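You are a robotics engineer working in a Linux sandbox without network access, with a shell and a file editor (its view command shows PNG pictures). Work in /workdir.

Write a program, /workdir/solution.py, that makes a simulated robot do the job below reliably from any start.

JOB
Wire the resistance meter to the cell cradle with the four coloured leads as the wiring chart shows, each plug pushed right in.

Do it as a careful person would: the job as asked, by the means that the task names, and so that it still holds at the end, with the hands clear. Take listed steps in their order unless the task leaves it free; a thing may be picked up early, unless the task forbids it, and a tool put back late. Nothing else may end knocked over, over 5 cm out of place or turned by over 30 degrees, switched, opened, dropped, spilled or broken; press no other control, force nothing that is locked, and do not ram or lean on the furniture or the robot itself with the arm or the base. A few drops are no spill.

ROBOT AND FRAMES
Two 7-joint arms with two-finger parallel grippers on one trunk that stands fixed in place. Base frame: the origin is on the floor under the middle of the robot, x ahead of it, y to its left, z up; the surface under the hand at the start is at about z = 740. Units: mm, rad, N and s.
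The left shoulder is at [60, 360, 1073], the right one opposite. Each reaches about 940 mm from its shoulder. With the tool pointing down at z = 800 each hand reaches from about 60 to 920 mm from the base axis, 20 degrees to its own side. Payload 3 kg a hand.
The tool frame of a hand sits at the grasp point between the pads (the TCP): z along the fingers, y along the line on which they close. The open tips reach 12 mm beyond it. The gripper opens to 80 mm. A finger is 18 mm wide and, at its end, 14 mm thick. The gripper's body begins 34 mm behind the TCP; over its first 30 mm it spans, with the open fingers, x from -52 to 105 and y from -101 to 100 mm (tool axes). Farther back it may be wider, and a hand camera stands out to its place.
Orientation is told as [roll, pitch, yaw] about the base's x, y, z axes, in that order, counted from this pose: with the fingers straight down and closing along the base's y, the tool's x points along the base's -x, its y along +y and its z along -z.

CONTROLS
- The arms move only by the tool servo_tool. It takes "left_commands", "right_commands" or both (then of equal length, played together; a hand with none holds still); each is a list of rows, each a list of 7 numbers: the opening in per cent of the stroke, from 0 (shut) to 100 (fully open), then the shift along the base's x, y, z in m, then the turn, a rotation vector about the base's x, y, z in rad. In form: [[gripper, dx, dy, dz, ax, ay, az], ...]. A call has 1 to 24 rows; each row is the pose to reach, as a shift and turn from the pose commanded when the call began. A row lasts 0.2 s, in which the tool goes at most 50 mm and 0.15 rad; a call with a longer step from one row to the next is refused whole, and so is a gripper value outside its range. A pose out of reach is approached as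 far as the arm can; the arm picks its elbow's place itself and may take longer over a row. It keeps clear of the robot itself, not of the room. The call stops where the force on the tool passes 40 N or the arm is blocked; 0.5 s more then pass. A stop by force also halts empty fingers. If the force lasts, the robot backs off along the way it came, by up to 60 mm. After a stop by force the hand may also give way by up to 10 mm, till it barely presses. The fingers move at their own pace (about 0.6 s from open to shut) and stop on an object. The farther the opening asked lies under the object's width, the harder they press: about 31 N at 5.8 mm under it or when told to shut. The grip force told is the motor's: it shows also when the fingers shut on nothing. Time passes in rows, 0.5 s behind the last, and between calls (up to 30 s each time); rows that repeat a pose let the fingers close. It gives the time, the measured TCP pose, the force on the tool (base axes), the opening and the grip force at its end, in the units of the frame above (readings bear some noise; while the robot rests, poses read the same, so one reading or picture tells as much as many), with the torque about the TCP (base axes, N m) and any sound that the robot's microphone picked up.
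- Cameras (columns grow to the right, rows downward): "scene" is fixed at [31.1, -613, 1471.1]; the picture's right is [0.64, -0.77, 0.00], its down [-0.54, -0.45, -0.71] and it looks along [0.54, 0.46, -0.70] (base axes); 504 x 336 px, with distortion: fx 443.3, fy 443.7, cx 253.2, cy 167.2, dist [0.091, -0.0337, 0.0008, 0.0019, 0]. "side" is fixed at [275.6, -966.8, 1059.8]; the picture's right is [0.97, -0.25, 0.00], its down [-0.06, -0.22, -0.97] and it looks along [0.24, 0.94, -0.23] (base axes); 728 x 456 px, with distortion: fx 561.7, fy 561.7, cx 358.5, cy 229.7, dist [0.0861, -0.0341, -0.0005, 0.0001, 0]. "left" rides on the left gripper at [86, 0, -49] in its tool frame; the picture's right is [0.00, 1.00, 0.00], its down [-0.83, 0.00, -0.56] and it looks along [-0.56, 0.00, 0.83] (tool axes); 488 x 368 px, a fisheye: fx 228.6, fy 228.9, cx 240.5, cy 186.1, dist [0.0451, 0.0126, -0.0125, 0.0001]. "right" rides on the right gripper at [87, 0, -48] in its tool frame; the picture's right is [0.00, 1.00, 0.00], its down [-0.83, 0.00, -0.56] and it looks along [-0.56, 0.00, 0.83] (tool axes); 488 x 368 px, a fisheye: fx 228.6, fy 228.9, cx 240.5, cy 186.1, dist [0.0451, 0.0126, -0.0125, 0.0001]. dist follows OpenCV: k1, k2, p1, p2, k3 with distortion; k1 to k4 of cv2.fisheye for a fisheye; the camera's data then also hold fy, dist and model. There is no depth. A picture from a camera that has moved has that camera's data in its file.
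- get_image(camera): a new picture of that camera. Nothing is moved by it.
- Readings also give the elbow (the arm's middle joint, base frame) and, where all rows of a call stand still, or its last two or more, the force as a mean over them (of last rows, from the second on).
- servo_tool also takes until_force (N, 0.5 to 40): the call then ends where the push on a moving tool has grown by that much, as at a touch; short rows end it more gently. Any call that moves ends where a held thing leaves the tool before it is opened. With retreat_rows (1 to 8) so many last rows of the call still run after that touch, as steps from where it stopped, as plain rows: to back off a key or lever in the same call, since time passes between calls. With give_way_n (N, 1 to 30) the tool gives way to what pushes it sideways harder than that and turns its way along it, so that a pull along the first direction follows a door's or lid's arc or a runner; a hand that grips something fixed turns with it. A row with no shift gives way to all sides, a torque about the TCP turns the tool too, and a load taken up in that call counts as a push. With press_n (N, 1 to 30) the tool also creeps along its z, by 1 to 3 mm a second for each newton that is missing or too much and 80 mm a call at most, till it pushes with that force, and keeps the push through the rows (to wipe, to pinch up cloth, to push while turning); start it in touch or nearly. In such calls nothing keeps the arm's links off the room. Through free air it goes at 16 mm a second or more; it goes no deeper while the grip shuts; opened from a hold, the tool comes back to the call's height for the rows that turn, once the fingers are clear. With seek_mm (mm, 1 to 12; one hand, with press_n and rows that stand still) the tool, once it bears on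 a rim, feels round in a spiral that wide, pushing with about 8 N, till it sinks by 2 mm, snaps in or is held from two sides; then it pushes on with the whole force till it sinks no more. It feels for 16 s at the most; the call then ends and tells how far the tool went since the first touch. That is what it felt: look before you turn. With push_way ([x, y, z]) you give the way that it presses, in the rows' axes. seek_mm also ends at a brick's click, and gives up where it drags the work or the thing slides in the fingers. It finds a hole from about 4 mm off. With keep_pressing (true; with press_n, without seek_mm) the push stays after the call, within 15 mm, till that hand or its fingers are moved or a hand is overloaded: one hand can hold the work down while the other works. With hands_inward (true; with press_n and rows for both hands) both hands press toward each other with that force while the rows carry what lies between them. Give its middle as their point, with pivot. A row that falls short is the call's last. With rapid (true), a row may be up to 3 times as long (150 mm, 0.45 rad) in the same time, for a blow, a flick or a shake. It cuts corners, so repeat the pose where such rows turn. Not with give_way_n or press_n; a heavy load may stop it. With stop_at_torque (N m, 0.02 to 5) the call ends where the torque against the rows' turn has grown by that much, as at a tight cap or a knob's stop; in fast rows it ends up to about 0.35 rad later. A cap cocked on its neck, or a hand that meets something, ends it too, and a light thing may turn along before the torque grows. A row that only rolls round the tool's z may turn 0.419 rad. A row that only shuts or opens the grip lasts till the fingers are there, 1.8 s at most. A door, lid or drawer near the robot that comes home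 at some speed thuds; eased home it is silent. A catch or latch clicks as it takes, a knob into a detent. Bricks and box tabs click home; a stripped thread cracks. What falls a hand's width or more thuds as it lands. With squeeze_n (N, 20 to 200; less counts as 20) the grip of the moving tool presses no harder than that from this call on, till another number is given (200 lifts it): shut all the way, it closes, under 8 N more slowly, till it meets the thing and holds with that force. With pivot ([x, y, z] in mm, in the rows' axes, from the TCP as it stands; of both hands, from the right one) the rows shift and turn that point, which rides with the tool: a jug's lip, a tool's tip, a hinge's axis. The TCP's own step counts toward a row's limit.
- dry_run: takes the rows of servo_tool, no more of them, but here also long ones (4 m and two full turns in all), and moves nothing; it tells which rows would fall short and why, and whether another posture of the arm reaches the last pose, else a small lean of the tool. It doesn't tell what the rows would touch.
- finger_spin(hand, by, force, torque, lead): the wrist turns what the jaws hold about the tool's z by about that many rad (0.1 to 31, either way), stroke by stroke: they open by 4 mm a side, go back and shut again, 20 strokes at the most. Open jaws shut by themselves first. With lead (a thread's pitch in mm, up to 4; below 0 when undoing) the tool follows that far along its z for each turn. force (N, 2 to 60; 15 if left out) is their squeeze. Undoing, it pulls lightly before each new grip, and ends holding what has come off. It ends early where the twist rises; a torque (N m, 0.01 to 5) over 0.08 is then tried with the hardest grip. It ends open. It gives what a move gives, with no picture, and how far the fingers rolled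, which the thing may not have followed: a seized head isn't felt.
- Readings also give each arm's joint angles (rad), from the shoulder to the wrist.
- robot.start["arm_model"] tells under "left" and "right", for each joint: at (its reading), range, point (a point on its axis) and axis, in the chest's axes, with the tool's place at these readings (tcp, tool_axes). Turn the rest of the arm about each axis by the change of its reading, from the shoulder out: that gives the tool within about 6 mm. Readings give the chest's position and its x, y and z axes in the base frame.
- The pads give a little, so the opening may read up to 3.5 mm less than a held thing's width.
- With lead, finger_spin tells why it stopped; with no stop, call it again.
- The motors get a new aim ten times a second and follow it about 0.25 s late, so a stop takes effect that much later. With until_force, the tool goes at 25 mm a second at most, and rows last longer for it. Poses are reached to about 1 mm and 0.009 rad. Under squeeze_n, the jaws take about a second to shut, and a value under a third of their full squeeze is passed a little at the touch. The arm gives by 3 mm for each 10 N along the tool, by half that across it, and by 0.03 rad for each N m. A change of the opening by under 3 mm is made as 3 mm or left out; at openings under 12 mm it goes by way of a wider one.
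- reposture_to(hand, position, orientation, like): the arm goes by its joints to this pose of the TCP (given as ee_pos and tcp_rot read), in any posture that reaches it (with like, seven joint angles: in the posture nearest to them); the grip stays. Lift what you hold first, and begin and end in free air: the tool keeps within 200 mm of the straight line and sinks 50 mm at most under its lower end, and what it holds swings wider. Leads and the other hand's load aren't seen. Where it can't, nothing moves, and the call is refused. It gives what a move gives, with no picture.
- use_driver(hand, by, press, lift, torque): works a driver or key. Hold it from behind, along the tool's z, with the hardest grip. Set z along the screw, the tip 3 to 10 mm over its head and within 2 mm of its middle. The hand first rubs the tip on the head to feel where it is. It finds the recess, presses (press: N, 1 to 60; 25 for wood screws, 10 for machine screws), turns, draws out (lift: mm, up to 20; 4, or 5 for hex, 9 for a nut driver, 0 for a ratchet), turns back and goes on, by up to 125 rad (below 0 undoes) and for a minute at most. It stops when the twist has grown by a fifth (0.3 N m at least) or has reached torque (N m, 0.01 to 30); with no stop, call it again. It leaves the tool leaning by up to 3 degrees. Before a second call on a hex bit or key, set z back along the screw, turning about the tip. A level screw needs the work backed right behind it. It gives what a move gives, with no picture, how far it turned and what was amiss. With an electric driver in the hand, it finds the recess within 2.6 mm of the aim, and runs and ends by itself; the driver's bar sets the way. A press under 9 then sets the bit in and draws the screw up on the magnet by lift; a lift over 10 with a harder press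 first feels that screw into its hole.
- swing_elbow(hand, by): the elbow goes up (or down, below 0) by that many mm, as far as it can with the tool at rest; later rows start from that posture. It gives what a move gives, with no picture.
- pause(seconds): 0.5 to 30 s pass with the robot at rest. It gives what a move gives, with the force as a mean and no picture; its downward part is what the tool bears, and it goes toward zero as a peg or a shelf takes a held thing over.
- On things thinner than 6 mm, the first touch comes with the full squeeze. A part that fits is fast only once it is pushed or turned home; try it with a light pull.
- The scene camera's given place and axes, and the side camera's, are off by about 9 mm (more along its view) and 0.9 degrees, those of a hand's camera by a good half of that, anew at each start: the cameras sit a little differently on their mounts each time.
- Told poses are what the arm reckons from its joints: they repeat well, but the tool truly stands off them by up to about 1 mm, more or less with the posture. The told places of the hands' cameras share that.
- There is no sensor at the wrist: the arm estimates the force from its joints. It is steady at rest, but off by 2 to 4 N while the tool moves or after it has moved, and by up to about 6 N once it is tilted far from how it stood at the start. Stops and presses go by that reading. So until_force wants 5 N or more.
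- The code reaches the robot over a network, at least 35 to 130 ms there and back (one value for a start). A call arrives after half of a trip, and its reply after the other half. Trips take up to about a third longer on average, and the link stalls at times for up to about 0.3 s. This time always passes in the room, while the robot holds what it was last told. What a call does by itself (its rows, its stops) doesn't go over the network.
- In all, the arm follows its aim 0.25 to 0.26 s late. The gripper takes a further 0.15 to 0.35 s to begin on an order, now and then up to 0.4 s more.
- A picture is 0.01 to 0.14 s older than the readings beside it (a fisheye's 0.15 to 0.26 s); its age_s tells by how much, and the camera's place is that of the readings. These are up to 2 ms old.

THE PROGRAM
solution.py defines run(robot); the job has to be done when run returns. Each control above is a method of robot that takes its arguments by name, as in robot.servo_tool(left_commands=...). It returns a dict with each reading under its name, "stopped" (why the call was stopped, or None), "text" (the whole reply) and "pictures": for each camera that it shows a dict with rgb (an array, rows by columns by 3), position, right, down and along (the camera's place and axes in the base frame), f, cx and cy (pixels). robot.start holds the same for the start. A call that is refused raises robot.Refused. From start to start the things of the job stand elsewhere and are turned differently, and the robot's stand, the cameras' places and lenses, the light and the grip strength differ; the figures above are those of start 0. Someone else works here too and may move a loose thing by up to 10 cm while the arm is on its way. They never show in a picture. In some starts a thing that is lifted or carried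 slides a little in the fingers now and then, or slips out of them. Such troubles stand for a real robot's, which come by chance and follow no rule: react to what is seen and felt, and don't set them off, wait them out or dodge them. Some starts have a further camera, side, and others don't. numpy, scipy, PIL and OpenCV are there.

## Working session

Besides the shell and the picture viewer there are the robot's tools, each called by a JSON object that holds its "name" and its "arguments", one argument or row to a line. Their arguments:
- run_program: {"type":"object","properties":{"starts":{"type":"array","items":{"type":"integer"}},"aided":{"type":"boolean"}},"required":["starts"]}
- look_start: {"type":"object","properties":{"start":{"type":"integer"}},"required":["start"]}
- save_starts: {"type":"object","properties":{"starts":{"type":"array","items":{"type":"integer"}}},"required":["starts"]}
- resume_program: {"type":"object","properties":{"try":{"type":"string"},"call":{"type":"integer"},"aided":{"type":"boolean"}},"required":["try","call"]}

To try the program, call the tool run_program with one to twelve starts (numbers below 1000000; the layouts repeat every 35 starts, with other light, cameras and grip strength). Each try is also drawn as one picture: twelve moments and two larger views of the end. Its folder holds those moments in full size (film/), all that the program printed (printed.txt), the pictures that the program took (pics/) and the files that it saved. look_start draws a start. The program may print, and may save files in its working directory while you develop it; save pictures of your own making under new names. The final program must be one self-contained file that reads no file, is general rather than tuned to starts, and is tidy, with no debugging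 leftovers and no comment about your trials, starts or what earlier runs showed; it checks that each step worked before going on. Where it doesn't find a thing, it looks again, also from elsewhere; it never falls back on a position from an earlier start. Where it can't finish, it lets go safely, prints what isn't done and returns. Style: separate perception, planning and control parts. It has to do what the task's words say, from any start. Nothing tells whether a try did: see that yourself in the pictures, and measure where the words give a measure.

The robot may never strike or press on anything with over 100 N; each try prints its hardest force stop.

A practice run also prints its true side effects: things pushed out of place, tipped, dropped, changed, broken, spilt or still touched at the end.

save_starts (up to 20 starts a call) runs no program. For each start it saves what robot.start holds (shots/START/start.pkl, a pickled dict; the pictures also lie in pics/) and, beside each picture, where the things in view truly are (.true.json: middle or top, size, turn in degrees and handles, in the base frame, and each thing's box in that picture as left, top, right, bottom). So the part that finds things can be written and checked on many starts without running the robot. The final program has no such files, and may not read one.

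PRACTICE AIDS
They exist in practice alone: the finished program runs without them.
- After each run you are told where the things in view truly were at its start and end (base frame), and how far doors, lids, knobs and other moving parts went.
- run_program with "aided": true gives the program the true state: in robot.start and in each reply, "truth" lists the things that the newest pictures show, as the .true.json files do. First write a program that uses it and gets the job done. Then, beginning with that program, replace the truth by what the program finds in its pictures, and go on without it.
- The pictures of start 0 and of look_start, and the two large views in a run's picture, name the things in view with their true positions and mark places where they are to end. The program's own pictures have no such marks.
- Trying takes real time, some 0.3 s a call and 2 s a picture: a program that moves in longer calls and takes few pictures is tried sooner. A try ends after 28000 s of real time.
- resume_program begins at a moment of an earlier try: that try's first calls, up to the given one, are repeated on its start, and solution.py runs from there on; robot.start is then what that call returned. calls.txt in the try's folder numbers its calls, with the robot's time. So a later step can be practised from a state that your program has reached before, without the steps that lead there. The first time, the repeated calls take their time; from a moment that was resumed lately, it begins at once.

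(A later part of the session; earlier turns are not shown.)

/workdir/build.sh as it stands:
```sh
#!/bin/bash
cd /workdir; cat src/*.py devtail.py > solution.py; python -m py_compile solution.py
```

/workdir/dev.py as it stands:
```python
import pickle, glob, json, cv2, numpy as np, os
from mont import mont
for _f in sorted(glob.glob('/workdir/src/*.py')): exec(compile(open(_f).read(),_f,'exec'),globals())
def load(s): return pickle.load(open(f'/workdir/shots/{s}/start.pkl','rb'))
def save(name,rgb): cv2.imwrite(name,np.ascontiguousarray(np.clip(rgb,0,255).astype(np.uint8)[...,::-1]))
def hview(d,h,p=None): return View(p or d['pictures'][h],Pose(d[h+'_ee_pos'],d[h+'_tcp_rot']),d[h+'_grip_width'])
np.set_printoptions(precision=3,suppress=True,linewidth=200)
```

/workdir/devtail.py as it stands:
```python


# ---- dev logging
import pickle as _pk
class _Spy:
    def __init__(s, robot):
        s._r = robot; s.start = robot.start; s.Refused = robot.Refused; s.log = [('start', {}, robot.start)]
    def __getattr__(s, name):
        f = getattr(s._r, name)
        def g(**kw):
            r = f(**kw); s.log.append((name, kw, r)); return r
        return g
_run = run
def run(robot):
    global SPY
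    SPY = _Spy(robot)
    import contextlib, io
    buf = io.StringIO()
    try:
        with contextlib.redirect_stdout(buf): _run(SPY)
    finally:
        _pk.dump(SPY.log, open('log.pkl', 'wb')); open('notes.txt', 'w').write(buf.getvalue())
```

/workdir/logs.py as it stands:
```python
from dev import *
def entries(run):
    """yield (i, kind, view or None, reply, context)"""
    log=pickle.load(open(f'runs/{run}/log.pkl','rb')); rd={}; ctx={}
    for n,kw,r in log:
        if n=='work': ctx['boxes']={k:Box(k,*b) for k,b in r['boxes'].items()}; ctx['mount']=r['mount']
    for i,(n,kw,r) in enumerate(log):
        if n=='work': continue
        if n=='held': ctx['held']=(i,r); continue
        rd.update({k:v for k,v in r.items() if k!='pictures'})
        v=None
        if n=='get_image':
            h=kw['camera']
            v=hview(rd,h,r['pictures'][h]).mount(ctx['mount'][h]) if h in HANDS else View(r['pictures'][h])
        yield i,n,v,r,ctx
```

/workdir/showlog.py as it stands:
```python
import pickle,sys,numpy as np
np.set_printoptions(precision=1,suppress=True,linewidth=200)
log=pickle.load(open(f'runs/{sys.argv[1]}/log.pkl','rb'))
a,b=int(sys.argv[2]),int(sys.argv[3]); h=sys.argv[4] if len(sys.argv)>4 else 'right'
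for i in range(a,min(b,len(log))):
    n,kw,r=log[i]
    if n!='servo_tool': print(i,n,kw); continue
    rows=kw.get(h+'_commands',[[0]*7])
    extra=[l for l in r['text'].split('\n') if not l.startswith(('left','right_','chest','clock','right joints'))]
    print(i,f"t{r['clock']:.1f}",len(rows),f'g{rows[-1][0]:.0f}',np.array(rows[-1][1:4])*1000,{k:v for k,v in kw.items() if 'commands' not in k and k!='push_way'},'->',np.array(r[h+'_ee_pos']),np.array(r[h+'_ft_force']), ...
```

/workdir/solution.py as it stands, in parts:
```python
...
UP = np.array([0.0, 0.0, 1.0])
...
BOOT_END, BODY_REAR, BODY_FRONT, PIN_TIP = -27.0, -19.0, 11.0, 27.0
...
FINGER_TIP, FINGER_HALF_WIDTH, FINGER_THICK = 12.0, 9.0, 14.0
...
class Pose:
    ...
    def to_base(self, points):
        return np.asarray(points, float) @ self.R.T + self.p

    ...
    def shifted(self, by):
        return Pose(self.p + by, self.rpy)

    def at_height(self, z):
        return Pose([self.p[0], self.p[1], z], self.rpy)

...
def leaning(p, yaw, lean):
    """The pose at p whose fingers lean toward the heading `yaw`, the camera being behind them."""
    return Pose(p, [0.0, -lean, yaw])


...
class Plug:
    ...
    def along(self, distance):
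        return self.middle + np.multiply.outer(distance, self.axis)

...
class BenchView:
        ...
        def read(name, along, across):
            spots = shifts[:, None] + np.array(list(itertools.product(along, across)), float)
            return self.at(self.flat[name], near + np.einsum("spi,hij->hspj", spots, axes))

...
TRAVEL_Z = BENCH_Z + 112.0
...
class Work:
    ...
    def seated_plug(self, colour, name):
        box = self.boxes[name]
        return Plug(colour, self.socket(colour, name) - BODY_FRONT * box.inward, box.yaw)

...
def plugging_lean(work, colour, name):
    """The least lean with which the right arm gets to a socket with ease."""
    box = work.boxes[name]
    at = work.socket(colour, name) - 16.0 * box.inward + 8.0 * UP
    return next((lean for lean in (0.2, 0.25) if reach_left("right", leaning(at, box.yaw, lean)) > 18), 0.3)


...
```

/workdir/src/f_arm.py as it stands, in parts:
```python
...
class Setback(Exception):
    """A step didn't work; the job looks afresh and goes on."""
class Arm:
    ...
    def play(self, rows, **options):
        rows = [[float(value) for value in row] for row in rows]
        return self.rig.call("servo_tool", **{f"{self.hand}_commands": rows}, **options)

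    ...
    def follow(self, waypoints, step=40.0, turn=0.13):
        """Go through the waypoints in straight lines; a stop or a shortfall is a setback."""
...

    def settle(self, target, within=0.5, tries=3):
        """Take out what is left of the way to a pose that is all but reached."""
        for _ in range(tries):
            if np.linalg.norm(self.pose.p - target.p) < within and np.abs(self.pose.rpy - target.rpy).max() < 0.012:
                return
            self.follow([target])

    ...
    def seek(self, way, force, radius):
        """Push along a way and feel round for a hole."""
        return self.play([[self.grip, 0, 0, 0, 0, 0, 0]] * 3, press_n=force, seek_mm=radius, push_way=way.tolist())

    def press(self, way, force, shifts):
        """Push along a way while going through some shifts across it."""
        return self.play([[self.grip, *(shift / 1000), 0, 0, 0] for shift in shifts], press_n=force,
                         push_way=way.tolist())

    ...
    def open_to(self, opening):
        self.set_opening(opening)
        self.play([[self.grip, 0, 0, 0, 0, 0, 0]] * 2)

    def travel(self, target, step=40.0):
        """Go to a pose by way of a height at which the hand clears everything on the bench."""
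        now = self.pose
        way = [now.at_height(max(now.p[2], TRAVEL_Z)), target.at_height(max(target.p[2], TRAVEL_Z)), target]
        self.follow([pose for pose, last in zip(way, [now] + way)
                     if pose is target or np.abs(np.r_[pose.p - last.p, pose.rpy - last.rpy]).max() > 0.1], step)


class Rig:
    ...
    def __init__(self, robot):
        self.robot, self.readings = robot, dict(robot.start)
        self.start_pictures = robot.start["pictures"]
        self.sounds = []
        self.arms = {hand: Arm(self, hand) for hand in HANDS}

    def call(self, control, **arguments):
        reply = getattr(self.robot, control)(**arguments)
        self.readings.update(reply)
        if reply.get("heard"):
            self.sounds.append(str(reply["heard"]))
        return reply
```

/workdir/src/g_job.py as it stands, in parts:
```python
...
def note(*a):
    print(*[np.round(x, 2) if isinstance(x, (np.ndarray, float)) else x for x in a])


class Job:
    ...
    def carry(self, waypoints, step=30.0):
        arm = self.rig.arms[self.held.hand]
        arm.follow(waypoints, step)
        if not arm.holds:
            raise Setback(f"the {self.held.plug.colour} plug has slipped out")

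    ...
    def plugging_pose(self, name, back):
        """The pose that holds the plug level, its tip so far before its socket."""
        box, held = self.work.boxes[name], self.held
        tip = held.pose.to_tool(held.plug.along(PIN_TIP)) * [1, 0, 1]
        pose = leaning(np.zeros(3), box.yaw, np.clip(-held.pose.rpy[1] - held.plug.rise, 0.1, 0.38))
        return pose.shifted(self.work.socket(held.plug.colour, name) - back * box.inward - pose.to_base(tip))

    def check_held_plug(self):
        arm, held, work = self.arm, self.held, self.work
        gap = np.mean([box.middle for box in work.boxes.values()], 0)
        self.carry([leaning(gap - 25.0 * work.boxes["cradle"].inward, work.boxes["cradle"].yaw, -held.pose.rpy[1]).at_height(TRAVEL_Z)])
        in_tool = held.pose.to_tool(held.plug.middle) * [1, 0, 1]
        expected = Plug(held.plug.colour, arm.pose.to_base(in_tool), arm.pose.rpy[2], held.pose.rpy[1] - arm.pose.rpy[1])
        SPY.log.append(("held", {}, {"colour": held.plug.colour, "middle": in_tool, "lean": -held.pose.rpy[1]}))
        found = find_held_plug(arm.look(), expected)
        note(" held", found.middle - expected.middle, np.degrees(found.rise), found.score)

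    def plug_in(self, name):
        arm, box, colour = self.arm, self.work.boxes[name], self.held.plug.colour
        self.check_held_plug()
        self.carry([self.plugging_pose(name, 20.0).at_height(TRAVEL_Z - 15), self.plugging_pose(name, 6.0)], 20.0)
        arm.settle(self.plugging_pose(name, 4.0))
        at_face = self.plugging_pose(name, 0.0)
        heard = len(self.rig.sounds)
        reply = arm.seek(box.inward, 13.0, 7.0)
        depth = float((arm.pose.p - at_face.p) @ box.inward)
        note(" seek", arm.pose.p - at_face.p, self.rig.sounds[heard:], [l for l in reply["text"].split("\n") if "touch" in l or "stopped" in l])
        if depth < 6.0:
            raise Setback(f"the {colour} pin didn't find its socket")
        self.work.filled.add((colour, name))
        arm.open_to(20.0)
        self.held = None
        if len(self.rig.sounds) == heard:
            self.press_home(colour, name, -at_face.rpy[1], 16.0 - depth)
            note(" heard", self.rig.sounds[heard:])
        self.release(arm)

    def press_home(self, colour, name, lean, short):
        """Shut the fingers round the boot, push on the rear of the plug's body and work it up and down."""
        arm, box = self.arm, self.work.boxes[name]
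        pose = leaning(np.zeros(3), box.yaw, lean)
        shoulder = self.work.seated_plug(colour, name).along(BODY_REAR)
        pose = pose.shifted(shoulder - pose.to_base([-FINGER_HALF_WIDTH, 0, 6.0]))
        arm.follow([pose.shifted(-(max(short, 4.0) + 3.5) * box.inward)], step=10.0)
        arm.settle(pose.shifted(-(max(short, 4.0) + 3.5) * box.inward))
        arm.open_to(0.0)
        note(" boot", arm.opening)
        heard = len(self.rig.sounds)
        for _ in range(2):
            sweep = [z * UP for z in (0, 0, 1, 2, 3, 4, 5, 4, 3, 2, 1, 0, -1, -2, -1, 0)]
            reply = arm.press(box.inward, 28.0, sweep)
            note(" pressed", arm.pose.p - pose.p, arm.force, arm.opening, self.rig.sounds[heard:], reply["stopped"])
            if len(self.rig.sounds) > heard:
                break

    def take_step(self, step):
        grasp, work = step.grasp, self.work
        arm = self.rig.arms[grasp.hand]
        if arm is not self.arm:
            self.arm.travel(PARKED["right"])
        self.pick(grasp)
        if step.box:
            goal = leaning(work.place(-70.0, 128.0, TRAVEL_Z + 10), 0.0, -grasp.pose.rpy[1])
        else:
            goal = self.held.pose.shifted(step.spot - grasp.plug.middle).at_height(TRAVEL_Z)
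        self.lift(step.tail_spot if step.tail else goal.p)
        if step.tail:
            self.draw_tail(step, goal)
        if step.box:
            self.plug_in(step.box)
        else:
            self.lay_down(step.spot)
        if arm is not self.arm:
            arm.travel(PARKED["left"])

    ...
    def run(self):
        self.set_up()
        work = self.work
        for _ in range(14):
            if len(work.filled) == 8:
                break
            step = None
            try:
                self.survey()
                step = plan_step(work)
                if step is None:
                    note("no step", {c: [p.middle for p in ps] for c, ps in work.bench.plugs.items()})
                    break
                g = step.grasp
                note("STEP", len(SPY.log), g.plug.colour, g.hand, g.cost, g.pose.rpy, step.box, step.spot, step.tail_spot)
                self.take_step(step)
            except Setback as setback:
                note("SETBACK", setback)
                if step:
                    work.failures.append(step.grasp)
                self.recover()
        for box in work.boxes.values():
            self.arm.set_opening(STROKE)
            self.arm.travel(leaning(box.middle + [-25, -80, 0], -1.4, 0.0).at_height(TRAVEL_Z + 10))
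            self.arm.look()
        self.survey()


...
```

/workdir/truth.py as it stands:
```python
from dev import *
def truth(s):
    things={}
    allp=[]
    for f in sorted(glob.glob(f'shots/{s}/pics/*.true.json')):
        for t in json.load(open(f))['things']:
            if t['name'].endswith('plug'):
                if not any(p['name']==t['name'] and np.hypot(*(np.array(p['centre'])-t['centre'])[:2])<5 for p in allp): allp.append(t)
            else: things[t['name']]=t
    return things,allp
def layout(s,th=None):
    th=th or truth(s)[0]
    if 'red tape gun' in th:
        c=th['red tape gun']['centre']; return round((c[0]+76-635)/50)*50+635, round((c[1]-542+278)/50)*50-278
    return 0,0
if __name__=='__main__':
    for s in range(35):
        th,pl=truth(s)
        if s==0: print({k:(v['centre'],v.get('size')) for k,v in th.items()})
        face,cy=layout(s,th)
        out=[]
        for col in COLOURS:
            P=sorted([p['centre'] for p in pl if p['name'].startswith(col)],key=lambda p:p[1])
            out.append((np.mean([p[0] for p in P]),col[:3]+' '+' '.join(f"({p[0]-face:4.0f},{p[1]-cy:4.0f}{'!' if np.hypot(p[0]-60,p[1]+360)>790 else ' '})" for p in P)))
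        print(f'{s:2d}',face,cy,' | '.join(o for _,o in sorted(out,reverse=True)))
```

```bash
cd /workdir && cat runs/011_start10/notes.txt; python showlog.py 011_start0 28 52 | cut -c1-420
```

```text
boxes [ 733.46 -277.33  773.47    0.  ] [733.25 -21.36 773.17  -0.  ]
STEP 21 blue right 0.0 [ 0.   -0.2  -1.68] cradle None [543.46 112.67 746.5 ]
pick blue [ 617.4  -434.84  746.5 ] -1.69 0.74 moved [0.76 4.08 0.  ]
 down False [ 0.01  0.42 -0.55] [-0.7  0.5  0.2]
 width 11.9 22.9
 top [ 484.65  150.63 1176.5 ] [ 0.   -0.2   0.88]
 held [ 0.18  0.15 -0.4 ] -4.41 0.73
 seek [11.91  0.2   0.13] [] ['the right tool went since the first touch: [6.3, 0.0, -0.4]', 'stopped in row 3 (right hand): it sank and bears again, or is held from two sides; the commanded pose is now the measured one']
 boot 5.7
 pressed [ 0.43  0.53 -1.47] [-26.8  -1.4   5.9] 5.9 ['snap'] None
 heard ['snap']
STEP 54 blue right 0.0 [ 0.   -0.2   0.94] meter None None
pick blue [534.53  81.64 746.5 ] 0.93 0.69 moved [ 1.12 -0.55  0.  ]
 down False [-0.42  0.04  0.25] [0.9 1.1 0.3]
 width 11.9 23.0
 held [-0.58 -0.23 -0.87] -18.02 0.79
 seek [9.76 0.32 0.33] [] ['the right tool went since the first touch: [8.5, 0.3, 0.7]', 'stopped in row 3 (right hand): it sank and bears again, or is held from two sides; the commanded pose is now the measured one']
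 boot 5.7
 pressed [-0.42  0.51  0.92] [-27.2  -3.3   7.6] 6.2 ['snap'] None
 heard ['snap']
SETBACK the right arm fell short
STEP 81 black right 0.0 [ 0.   -0.2  -1.57] cradle None None
pick black [ 529.61 -425.07  746.5 ] -1.56 0.71 moved [0.11 1.93 0.  ]
 down False [ 0.13  0.5  -0.15] [ 0.1 -0.4 -0.6]
 width 11.9 23.7
 held [ 0.62  0.14 -0.02] -1.55 0.77
 seek [15.62  0.4   1.23] ['snap'] ['the right tool went since the first touch: [7.2, 0.0, 1.5]', 'stopped in row 3 (right hand): it sank and bears again, or is held from two sides; the commanded pose is now the measured one']
STEP 102 black right 0.0 [ 0.   -0.2   1.57] meter None None
pick black [518.86  39.97 746.5 ] 1.58 0.63 moved [ 0.86 -3.03  0.  ]
 down False [-0.52 -0.4  -0.05] [-0.7  1.6 -0.4]
 width 11.9 22.5
 held [ 0.53 -0.01 -0.25] -4.66 0.7
 seek [11.2   0.22  0.52] [] ['the right tool went since the first touch: [5.8, -0.1, 0.2]', 'stopped in row 3 (right hand): it sank and bears again, or is held from two sides; the commanded pose is now the measured one']
 boot 5.4
 pressed [-0.48  0.91 -2.  ] [-27.6  -3.    4.3] 5.9 ['snap'] None
 heard ['snap']
SETBACK the right arm fell short
STEP 131 yellow right 0.0 [ 0.   -0.2  -1.57] cradle None None
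pick yellow [ 491.41 -384.67  746.5 ] -1.56 0.72 moved [1.41 4.33 0.  ]
 down False [ 0.33  0.3  -0.25] [-1.1  1.2  0.1]
 width 11.9 23.2
 held [ 0.17  0.16 -0.26] -5.51 0.61
 seek [11.62  0.5  -0.57] [] ['the right tool went since the first touch: [5.1, 0.0, -0.1]', 'stopped in row 3 (right hand): it sank and bears again, or is held from two sides; the commanded pose is now the measured one']
 boot 5.4
 pressed [-2.25  0.23 -0.2 ] [-25.2   0.2   6.2] 5.7 ['snap'] None
 heard ['snap']
SETBACK the right arm fell short
STEP 161 yellow right 0.0 [ 0.   -0.2   1.88] meter None None
pick yellow [499.14  24.83 746.5 ] 1.85 0.67 moved [ 2.07 -2.02  0.  ]
 down False [ 0.17 -0.51  0.55] [ 0.2  1.2 -0.6]
 width 11.9 23.6
 held [0.83 0.08 0.  ] 3.64 0.86
 seek [ 5.13  0.42 -2.37] [] ['the right tool went since the first touch: [5.3, -0.3, -2.5]', 'stopped in row 3 (right hand): it sank and bears again, or is held from two sides; the commanded pose is now the measured one']
SETBACK the yellow pin didn't find its socket
STEP 187 yellow right 0.7 [ 0.   -0.2   1.78] meter None None
pick yellow [498.86  22.53 746.5 ] 1.83 0.67 moved [ 1.31 -2.32  0.  ]
 down False [ 0.17  0.53 -0.35] [0.8 0.8 0.7]
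 width 11.9 23.1
 held [ 0.27  0.14 -0.32] -6.14 0.62
 seek [10.13 -0.08  1.23] [] ['the right tool went since the first touch: [9.5, -0.1, 1.0]', 'stopped in row 3 (right hand): it sank and bears again, or is held from two sides; the commanded pose is now the measured one']
 boot 5.4
 pressed [-2.76  0.91 -0.56] [-25.1  -2.2   3.4] 6.2 ['snap'] None
 heard ['snap']
SETBACK the right arm fell short
STEP 215 red right 0.0 [ 0.   -0.2   1.57] meter None None
pick red [598.9  109.05 746.5 ] 1.54 0.75 moved [ 1.9  -2.95  0.  ]
 down False [-0.5   0.22 -0.15] [ 0.3 -0.6  0.7]
 width 11.9 23.0
 held [ 0.47  0.09 -0.01] -4.28 0.72
 seek [16.04  0.12  0.13] ['snap'] ['the right tool went since the first touch: [14.6, -0.1, 0.7]', 'stopped in row 3 (right hand): it sank and bears again, or is held from two sides; the commanded pose is now the measured one']
STEP 239 red right 0.18 [ 0.   -0.2  -1.57] cradle None None
pick red [ 605.84 -346.15  746.5 ] -1.59 0.75 moved [0.84 1.85 0.  ]
 down False [ 0.62 -0.42 -0.85] [-0.8  1.5  1. ]
 width 11.9 23.4
 held [ 0.3   0.14 -0.02] -4.22 0.72
 seek [11.39  0.2   0.13] [] ['the right tool went since the first touch: [5.8, 0.0, 0.0]', 'stopped in row 3 (right hand): it sank and bears again, or is held from two sides; the commanded pose is now the measured one']
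 boot 5.4
 pressed [-1.28  0.43 -1.81] [-27.9  -1.    5.8] 5.7 ['snap'] None
 heard ['snap']
SETBACK the right arm fell short
28 t41.9 22 g0 [-261.8  438.2  325.2] {} -> [ 309.4    8.9 1177.2] [-0.1 -0.2 -0.8] 11.6 []
29 get_image {'camera': 'scene'}
30 t46.9 21 g0 [ 153.3 -468.7 -325.2] {} -> [ 462.9 -460.5  851.3] [ 1.2  0.3 -1.1] 11.6 []
31 t48.5 5 g0 [  1.5  -0.9 -80.7] {} -> [ 464.  -460.9  770.6] [ 1.5 -0.8 -0.8] 11.6 []
32 t50.0 5 g0 [  0.    0.  -14.5] {'until_force': 7.0} -> [ 464.3 -460.9  756.4] [1.2 0.4 0.6] 11.6 []
33 t51.4 2 g25 [0. 0. 0.] {} -> [ 464.3 -460.9  756.4] [1.9 0.2 0.9] 19.5 []
34 t53.1 6 g25 [ 0.   0.  95.6] {} -> [ 463.7 -460.9  851.8] [ 2.  -0.3  0.9] 19.5 []
35 t57.7 16 g100 [ 45.8  53.5 110.2] {} -> [ 510.  -407.6  962. ] [ 2.5 -0.7  0.1] 79.8 []
36 get_image {'camera': 'right'}
37 t60.1 8 g100 [ -0.5 205.2   0. ] {} -> [ 509.6 -202.3  962. ] [ 1.9 -0.6 -1. ] 79.8 []
38 get_image {'camera': 'right'}
39 t62.6 8 g100 [ -0.1 204.9   0. ] {} -> [509.4   2.4 962. ] [1.2 0.1 1.6] 79.8 []
40 get_image {'camera': 'right'}
41 t68.5 14 g62 [   6.9   65.  -110. ] {} -> [516.5  67.1 852.4] [0.4 1.  0.4] 49.7 []
42 get_image {'camera': 'right'}
43 t70.3 5 g26 [  0.2  -1.  -82.2] {} -> [516.6  66.2 769.6] [ 2.5 -0.1  0.8] 20.7 []
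44 t71.3 2 g26 [ 0.1 -0.1  0.6] {} -> [516.5  66.2 770.6] [2.3 0.1 0.5] 20.7 []
45 t73.1 6 g26 [  0.2  -0.1 -16.4] {'until_force': 10.0} -> [517.   66.  753.9] [2.  0.1 1.3] 20.7 []
46 t74.4 2 g0 [0. 0. 0.] {} -> [517.   66.1 753.9] [1.8 0.4 1.2] 11.7 []
47 t76.4 7 g0 [  2.6 -14.8  98.1] {} -> [519.2  51.4 852.6] [ 1.9 -0.7 -0.8] 11.7 []
48 t79.5 13 g0 [  90.3 -250.8   -0.6] {} -> [ 609.8 -199.5  851.6] [ 1.7 -0.2 -0.9] 11.7 []
49 held {}
50 get_image {'camera': 'right'}
51 t83.1 14 g0 [-14.7 185.2 -69.7] {} -> [595.2 -14.2 781.7] [1.6 0.2 1.3] 11.7 []
```

```bash
cd /workdir && cat > t19.py <<'E'
from logs import *
import sys
for run in sys.argv[1:]:
    last={}
    for i,n,v,r,ctx in entries(run):
        for t in r.get('truth',[]) or []:
            if t['name'].endswith('plug') and t['centre'][2]>765 and abs(t['centre'][2]-774)<3:
                k=(t['name'],round(t['centre'][1]/20))
                s=(tuple(t['centre']),t.get('tilt'))
                if last.get(k)!=s: print(run,i,n,t['name'],s)
                last[k]=s
E
python t19.py 011_start0; python - <<'E'
import pickle
log=pickle.load(open('/workdir/runs/011_start0/log.pkl','rb'))
print([t for t in log[-1][2]['truth']][:3])
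E
python showlog.py 011_start0 52 68 | cut -c1-330
```

```text
011_start0 51 servo_tool red plug ((602.0, -14.0, 774.0), 90)
011_start0 52 servo_tool red plug ((603.0, -15.0, 774.0), 90)
011_start0 53 servo_tool red plug ((604.0, -14.0, 775.0), 90)
011_start0 54 servo_tool red plug ((604.0, -15.0, 774.0), 90)
011_start0 55 servo_tool red plug ((619.0, -15.0, 774.0), 90)
011_start0 59 servo_tool red plug ((624.0, -14.0, 774.0), 91)
011_start0 60 servo_tool red plug ((624.0, -15.0, 774.0), 91)
011_start0 81 servo_tool red plug ((602.0, -308.0, 775.0), 90)
011_start0 82 servo_tool red plug ((602.0, -309.0, 775.0), 90)
011_start0 83 servo_tool red plug ((603.0, -309.0, 775.0), 90)
011_start0 84 servo_tool red plug ((603.0, -309.0, 774.0), 90)
011_start0 85 servo_tool red plug ((624.0, -15.0, 774.0), 90)
011_start0 85 servo_tool red plug ((619.0, -308.0, 774.0), 90)
011_start0 90 servo_tool red plug ((619.0, -309.0, 774.0), 90)
011_start0 91 servo_tool red plug ((624.0, -309.0, 774.0), 91)
011_start0 110 servo_tool blue plug ((601.0, -271.0, 773.0), 90)
011_start0 111 servo_tool blue plug ((605.0, -270.0, 775.0), 90)
011_start0 112 servo_tool blue plug ((604.0, -271.0, 775.0), 90)
011_start0 113 servo_tool blue plug ((619.0, -271.0, 774.0), 90)
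011_start0 117 servo_tool blue plug ((624.0, -271.0, 774.0), 91)
011_start0 118 servo_tool blue plug ((624.0, -271.0, 774.0), 90)
011_start0 138 servo_tool blue plug ((602.0, -91.0, 774.0), 90)
011_start0 139 servo_tool blue plug ((604.0, -90.0, 775.0), 90)
011_start0 141 servo_tool blue plug ((623.0, -91.0, 774.0), 90)
011_start0 162 servo_tool black plug ((602.0, -347.0, 775.0), 90)
011_start0 163 servo_tool black plug ((604.0, -347.0, 775.0), 90)
011_start0 164 servo_tool black plug ((619.0, -347.0, 774.0), 90)
011_start0 168 servo_tool black plug ((624.0, -347.0, 774.0), 90)
011_start0 187 servo_tool black plug ((602.0, -128.0, 774.0), 90)
011_start0 188 servo_tool black plug ((604.0, -128.0, 774.0), 90)
011_start0 189 servo_tool black plug ((623.0, -129.0, 774.0), 90)
011_start0 205 servo_tool red plug ((624.0, -309.0, 774.0), 90)
011_start0 208 servo_tool yellow plug ((602.0, -384.0, 775.0), 90)
011_start0 209 servo_tool yellow plug ((604.0, -385.0, 776.0), 90)
011_start0 210 servo_tool yellow plug ((603.0, -385.0, 774.0), 90)
011_start0 211 servo_tool yellow plug ((604.0, -385.0, 774.0), 90)
011_start0 212 servo_tool yellow plug ((619.0, -385.0, 775.0), 88)
011_start0 213 servo_tool yellow plug ((619.0, -385.0, 775.0), 89)
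011_start0 215 servo_tool yellow plug ((619.0, -385.0, 774.0), 89)
011_start0 216 servo_tool yellow plug ((624.0, -385.0, 774.0), 90)
011_start0 238 servo_tool yellow plug ((602.0, -52.0, 774.0), 90)
011_start0 239 servo_tool yellow plug ((605.0, -52.0, 774.0), 90)
011_start0 240 servo_tool yellow plug ((605.0, -52.0, 775.0), 90)
011_start0 241 servo_tool yellow plug ((604.0, -53.0, 775.0), 90)
011_start0 242 servo_tool yellow plug ((620.0, -53.0, 774.0), 89)
011_start0 246 servo_tool yellow plug ((624.0, -53.0, 774.0), 90)
011_start0 247 servo_tool yellow plug ((624.0, -53.0, 774.0), 91)
[{'name': 'red lead', 'centre': [525.0, -161.0, 753.0], 'corners': [[497.0, -75.0, 749.0], [542.0, -297.0, 756.0], [599.0, -309.0, 774.0], [599.0, -15.0, 774.0]], 'top_z': 774.0}, {'name': 'red plug', 'centre': [624.0, -15.0, 774.0], 'size': [13.0, 13.0, 54.0], 'yaw': 96.0, 'tilt': 90, 'foot_top_z': [767.0, 781.0]}, {'name': 'red plug', 'centre': [624.0, -309.0, 774.0], 'size': [13.0, 13.0, 54.0], 'yaw': 87.0, 'tilt': 90, 'foot_top_z': [766.0, 781.0]}]
52 t84.0 2 g0 [ 1.9 -0.1  0.2] {} -> [596.5 -14.6 781.6] [1.  0.1 1.7] 11.7 []
53 t85.0 2 g0 [0.6 0.3 0.3] {} -> [597.3 -13.4 782.5] [1.  0.8 0.6] 11.7 []
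54 t86.0 2 g0 [-0.2 -0.9 -0.6] {} -> [597.1 -15.1 781.5] [1.1 1.  1.3] 11.7 []
55 t89.5 3 g0 [0. 0. 0.] {'press_n': 13.0, 'seek_mm': 7.0} -> [613.4 -14.6 781.4] [-1.8 -0.7 -1. ] 11.7 ['the right tool went since the first touch: [5.9, 0.0, 0.1]', 'stopped in row 3 (right hand): it sank and bears again, or is held from two sides; the commanded pose is now the measured one']
56 t90.7 2 g25 [0. 0. 0.] {} -> [613.4 -14.5 781.4] [-0.7 -0.7 -1.1] 19.7 []
57 t92.0 4 g25 [-26.2   0.2  -2.8] {} -> [587.1 -14.4 778.3] [ 4.  -0.5  0.2] 19.7 []
58 t93.8 2 g0 [0. 0. 0.] {} -> [587.2 -14.5 778.3] [ 4.  -0.4  0.2] 5.5 []
59 t97.5 16 g0 [0. 0. 0.] {'press_n': 28.0} -> [593.8 -13.8 776.8] [-27.3  -7.    2.6] 5.8 ['heard: snap']
60 t99.7 2 g25 [0. 0. 0.] {} -> [593.7 -14.1 776.6] [0.9 0.1 0.6] 19.8 []
61 t101.5 6 g25 [ 0.   0.  75.4] {} -> [604.2 -14.3 853.2] [1.1 1.  0. ] 19.8 []
62 t102.7 1 g0 [0 0 0] {} -> [604.2 -14.1 853.2] [1.  1.  0.1] 19.8 []
63 t104.4 6 g100 [-94.7  16.7 108.8] {} -> [508.9   2.7 962.9] [ 1.5  0.2 -0.6] 79.8 []
64 get_image {'camera': 'right'}
65 t106.8 8 g100 [   0.6 -205.1   -0.9] {} -> [ 510.  -203.1  962.2] [2.  0.2 0.1] 79.8 []
66 get_image {'camera': 'right'}
67 t109.3 8 g100 [  -0.5 -204.3   -0.2] {} -> [ 509.3 -407.7  961.5] [2.6 2.8 0.3] 79.8 []
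```

```bash
cd /workdir && python - <<'E'
import re
p='src/f_arm.py'; s=open(p).read()
s=s.replace('''    def settle(self, target''','''    def shift(self, by, step=20.0):
        """Move by an amount from the pose last commanded, which a push may have left off the measured one."""
        count = int(np.ceil(np.linalg.norm(by) / step))
        rows = [[self.grip, *(by * min(i + 1, count) / count / 1000), 0, 0, 0] for i in range(count + 1)]
        return self.play(rows)

    def settle(self, target''')
s=s.replace('''        self.sounds = []
''','''        self.snaps = 0
''').replace('''        if reply.get("heard"):
            self.sounds.append(str(reply["heard"]))
''','''        self.snaps += "snap" in str(reply.get("heard"))
        if reply.get("heard"): note("   heard", reply["heard"])
''')
open(p,'w').write(s)
p='src/g_job.py'; s=open(p).read()
a=s.index('    def plug_in(self'); b=s.index('    def take_step')
s=s[:a]+'''    def plug_in(self, name):
        arm, box, colour = self.arm, self.work.boxes[name], self.held.plug.colour
        self.check_held_plug()
        self.carry([self.plugging_pose(name, 20.0).at_height(TRAVEL_Z - 15), self.plugging_pose(name, 6.0)], 20.0)
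        arm.settle(self.plugging_pose(name, 4.0))
        at_face, snaps = self.plugging_pose(name, 0.0), self.rig.snaps
        reply = arm.seek(box.inward, 13.0, 7.0)
        depth = float((arm.pose.p - at_face.p) @ box.inward)
        note(" seek", arm.pose.p - at_face.p, [l[-40:] for l in reply["text"].split("\\n") if "touch" in l], str(reply["stopped"])[:30])
        if depth < 6.0 and self.rig.snaps == snaps:
            raise Setback(f"the {colour} pin didn't find its socket")
        self.work.filled.add((colour, name))
        arm.open_to(20.0)
        self.held = None
        self.press_home(colour, name, PIN_TIP - BODY_FRONT - depth, self.rig.snaps > snaps)

    def press_home(self, colour, name, short, snapped=False):
        """Shut the fingers round the boot, push on the rear of the plug's body and work it up and down."""
        arm, box = self.arm, self.work.boxes[name]
        pose = leaning(np.zeros(3), box.yaw, plugging_lean(self.work, colour, name))
        shoulder = self.work.seated_plug(colour, name).along(BODY_REAR)
        pose = pose.shifted(shoulder - pose.to_base([-FINGER_HALF_WIDTH, 0, 6.0]))
        behind = pose.shifted(-(max(short, 4.0) + 3.5) * box.inward)
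        arm.follow([behind], step=10.0)
        arm.settle(behind)
        arm.open_to(0.0)
        note(" boot", arm.opening)
        snaps = self.rig.snaps
        for force in (18.0,) if snapped else (28.0, 30.0):
            sweep = (0, 0, 0, 1, 2, 1, 0, 0) if snapped else (0, 0, 1, 2, 3, 4, 5, 4, 3, 2, 1, 0, -1, -2, -1, 0)
            reply = arm.press(box.inward, force, [z * UP for z in sweep])
            note(" pressed", arm.pose.p - pose.p, arm.force, arm.opening, reply["stopped"])
            if self.rig.snaps > snaps:
                break
        arm.open_to(20.0)
        arm.shift(28.0 * UP - 8.0 * box.inward)
        arm.follow([arm.pose.at_height(TRAVEL_Z)])

'''+s[b:]
s=s.replace('''            self.arm.travel(leaning(box.middle + [-25, -80, 0], -1.4, 0.0).at_height(TRAVEL_Z + 10))
''','''            self.arm.travel(leaning(box.middle - 40 * box.inward, box.yaw, 0.0).at_height(880))
''').replace("range(14)","range(20)")
s=s.replace("leaning(gap - 25.0 * work","leaning(gap + 8.0 * work")
open(p,'w').write(s)
E
./build.sh; grep -n "sounds" solution.py; nproc; python - <<'E'
import sys; sys.path.insert(0,'/workdir')
import os; os.chdir('/workdir')
os.system('python truth.py | tail -35')
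E
```

```text
2
 0 635 -328 blu ( -57,-116 ) ( -75, 352 ) | red (-122, -68 ) (-119, 401 ) | yel (-134,-145 ) (-150, 322 ) | bla (-200, -72 ) (-208, 395 )
 1 785 -328 blu ( -57,-119 ) ( -45, 349 ) | red (-147, -87 ) (-129, 381 ) | bla (-187, -73 ) (-185, 395 ) | yel (-237,-149 ) (-217, 318 )
 2 785 -278 blu ( -24, -64 ) ( -13, 404!) | red (-143,-114 ) (-115, 353 ) | bla (-180,-114 ) (-180, 354 ) | yel (-215,-136 ) (-211, 332 )
 3 735 -278 blu ( -33,-144 ) ( -26, 324 ) | red (-150, -91 ) (-140, 377 ) | bla (-203, -66 ) (-209, 402 ) | yel (-245,-131 ) (-260, 337 )
 4 735 -278 blu ( -72,-129 ) ( -46, 332 ) | red ( -16,-156 ) (-114, 296 ) | bla (-142,-138 ) (-151, 330 ) | yel (-236,-132 ) (-213, 335 )
 5 735 -328 red (-133,-114 ) ( -57, 342 ) | blu ( -86, -62 ) (-107, 393 ) | bla (-195, -86 ) (-167, 381 ) | yel (-232, -82 ) (-228, 386 )
 6 635 -278 red ( -41, -65 ) (  -6, 401 ) | blu ( -74,-140 ) (-109, 326 ) | bla (-156, -68 ) (-215, 396 ) | yel (-248, -59 ) (-265, 409 )
 7 735 -278 red ( -40,-160 ) ( -48, 308 ) | blu ( -87,-114 ) ( -86, 354 ) | bla (-244,-164 ) (-162, 297 ) | yel (-265, -87 ) (-264, 381 )
 8 785 -278 blu ( -51, -76 ) ( -79, 390!) | red (-115, -68 ) ( -28, 391!) | bla (-201, -60 ) (-221, 407 ) | yel (-242, -60 ) (-253, 408 )
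 9 0 0 blu ( 691,-518 ) ( 690, -50 ) | red ( 663,-448 ) ( 640,  19 ) | bla ( 613,-532 ) ( 598, -64 ) | yel ( 571,-447 ) ( 560,  21 )
10 0 0 blu ( 618,-436 ) ( 675,  28 ) | red ( 607,-358 ) ( 600, 110 ) | bla ( 530,-427 ) ( 521,  40 ) | yel ( 493,-386 ) ( 487,  82 )
11 635 -278 blu (-105, -63 ) ( -57, 402 ) | red ( -46,-163 ) (-118, 299 ) | bla (-194, -58 ) (-153, 408 ) | yel (-246,-117 ) (-228, 350 )
12 635 -278 blu ( -46,-125 ) ( -39, 343 ) | red (-132, -94 ) (-139, 374 ) | bla (-199,-112 ) (-197, 356 ) | yel (-265, -68 ) (-258, 400 )
13 685 -278 blu ( -87, -56 ) ( -30, 399 ) | red ( -43,-143 ) (-113, 313 ) | bla (-118,-159 ) (-152, 307 ) | yel (-245,-108 ) (-264, 360 )
14 735 -378 blu ( -37,-116 ) ( -58, 352 ) | red (-143,-161 ) (-109, 305 ) | bla (-186, -64 ) (-140, 392 ) | yel (-230,-122 ) (-246, 346 )
15 0 0 red ( 619,-406 ) ( 691,  46 ) | blu ( 667,-352 ) ( 621, 102 ) | bla ( 536,-436 ) ( 545,  32 ) | yel ( 479,-350 ) ( 489, 118 )
16 0 0 red ( 762,-452 ) ( 754,  16 ) | blu ( 677,-520 ) ( 689, -53 ) | bla ( 608,-482 ) ( 603, -14 ) | yel ( 545,-506 ) ( 548, -38 )
17 685 -328 blu ( -93,-159 ) ( -34, 305 ) | red (-126,-129 ) (-134, 339 ) | bla (-205,-153 ) (-193, 315 ) | yel (-241,-101 ) (-243, 367 )
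18 685 -278 blu ( -96, -50 ) ( -45, 404 ) | red ( -29, -67 ) (-119, 388 ) | bla (-165, -56 ) (-163, 412 ) | yel (-218,-111 ) (-223, 357 )
19 685 -328 blu ( -16,-161 ) ( -36, 306 ) | bla (-104, -77 ) ( -86, 390 ) | red (-151,-157 ) (-144, 311 ) | yel (-229,-130 ) (-225, 338 )
20 785 -328 blu ( -67, -89 ) ( -39, 379!) | red (-114,-138 ) (-128, 330 ) | bla (-216,-165 ) (-190, 302 ) | yel (-209, -74 ) (-224, 392 )
21 0 0 blu ( 603,-377 ) ( 629,  89 ) | red ( 644,-367 ) ( 574,  77 ) | bla ( 526,-416 ) ( 498,  52 ) | yel ( 459,-400 ) ( 451,  68 )
22 635 -278 blu ( -86,-104 ) ( -82, 364 ) | red (-116,-134 ) (-132, 334 ) | bla (-180,-101 ) (-183, 367 ) | yel (-245, -73 ) (-223, 395 )
23 0 0 blu ( 714,-403 ) ( 767,  59!) | red ( 741,-483 ) ( 692, -25 ) | bla ( 675,-434 ) ( 677,  34 ) | yel ( 532,-479 ) ( 525, -11 )
24 735 -278 blu ( -42,-133 ) ( -78, 334 ) | red (-116,-163 ) (-109, 305 ) | bla (-190,-155 ) (-184, 313 ) | yel (-257, -98 ) (-227, 369 )
25 735 -278 blu ( -85,-106 ) ( -32, 358 ) | red (-124,-122 ) (-132, 346 ) | bla (-157,-116 ) (-180, 351 ) | yel (-243,-115 ) (-236, 353 )
26 685 -278 red ( -45,-106 ) ( -39, 361 ) | blu ( -97, -79 ) (-130, 387 ) | bla (-153,-120 ) (-164, 348 ) | yel (-252,-161 ) (-244, 307 )
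27 785 -278 blu ( -56, -76 ) ( -40, 392!) | red (-125,-157 ) (-129, 311 ) | bla (-192,-127 ) (-185, 339 ) | yel (-257, -68 ) (-124, 383 )
28 785 -278 blu (-100, -82 ) ( -60, 385!) | red (-145,-101 ) (-131, 366 ) | bla (-234,-155 ) (-167, 308 ) | yel (-259, -76 ) (-236, 391 )
29 685 -278 blu ( -33, -83 ) ( -73, 384 ) | red (-125, -75 ) (-123, 393 ) | bla (-202,-166 ) (-164, 301 ) | yel (-216, -74 ) (-236, 393 )
30 785 -378 blu ( -82,-105 ) ( -65, 363 ) | red (-130,-129 ) (-123, 338 ) | bla (-176,-115 ) (-187, 353 ) | yel (-210,-113 ) (-239, 354 )
31 785 -278 red (-130,-115 ) ( -25, 334!) | blu ( -66, -81 ) ( -93, 378 ) | yel (-232,-149 ) (-198, 297 ) | bla (-177, -63 ) (-254, 394 )
32 735 -328 blu ( -93,-147 ) ( -56, 319 ) | red (-125,-114 ) (-115, 354 ) | bla (-186,-166 ) (-185, 302 ) | yel (-215, -56 ) (-230, 412 )
33 685 -278 blu ( -26, -67 ) (  -3, 400 ) | red ( -18,-165 ) (-117, 292 ) | bla (-234,-142 ) (-158, 320 ) | yel (-238, -65 ) (-216, 402 )
34 735 -328 blu ( -63,-116 ) ( -86, 338 ) | red (-119,-137 ) ( -42, 325 ) | bla (-188, -85 ) (-199, 383 ) | yel (-257, -36 ) (-263, 432 )
```

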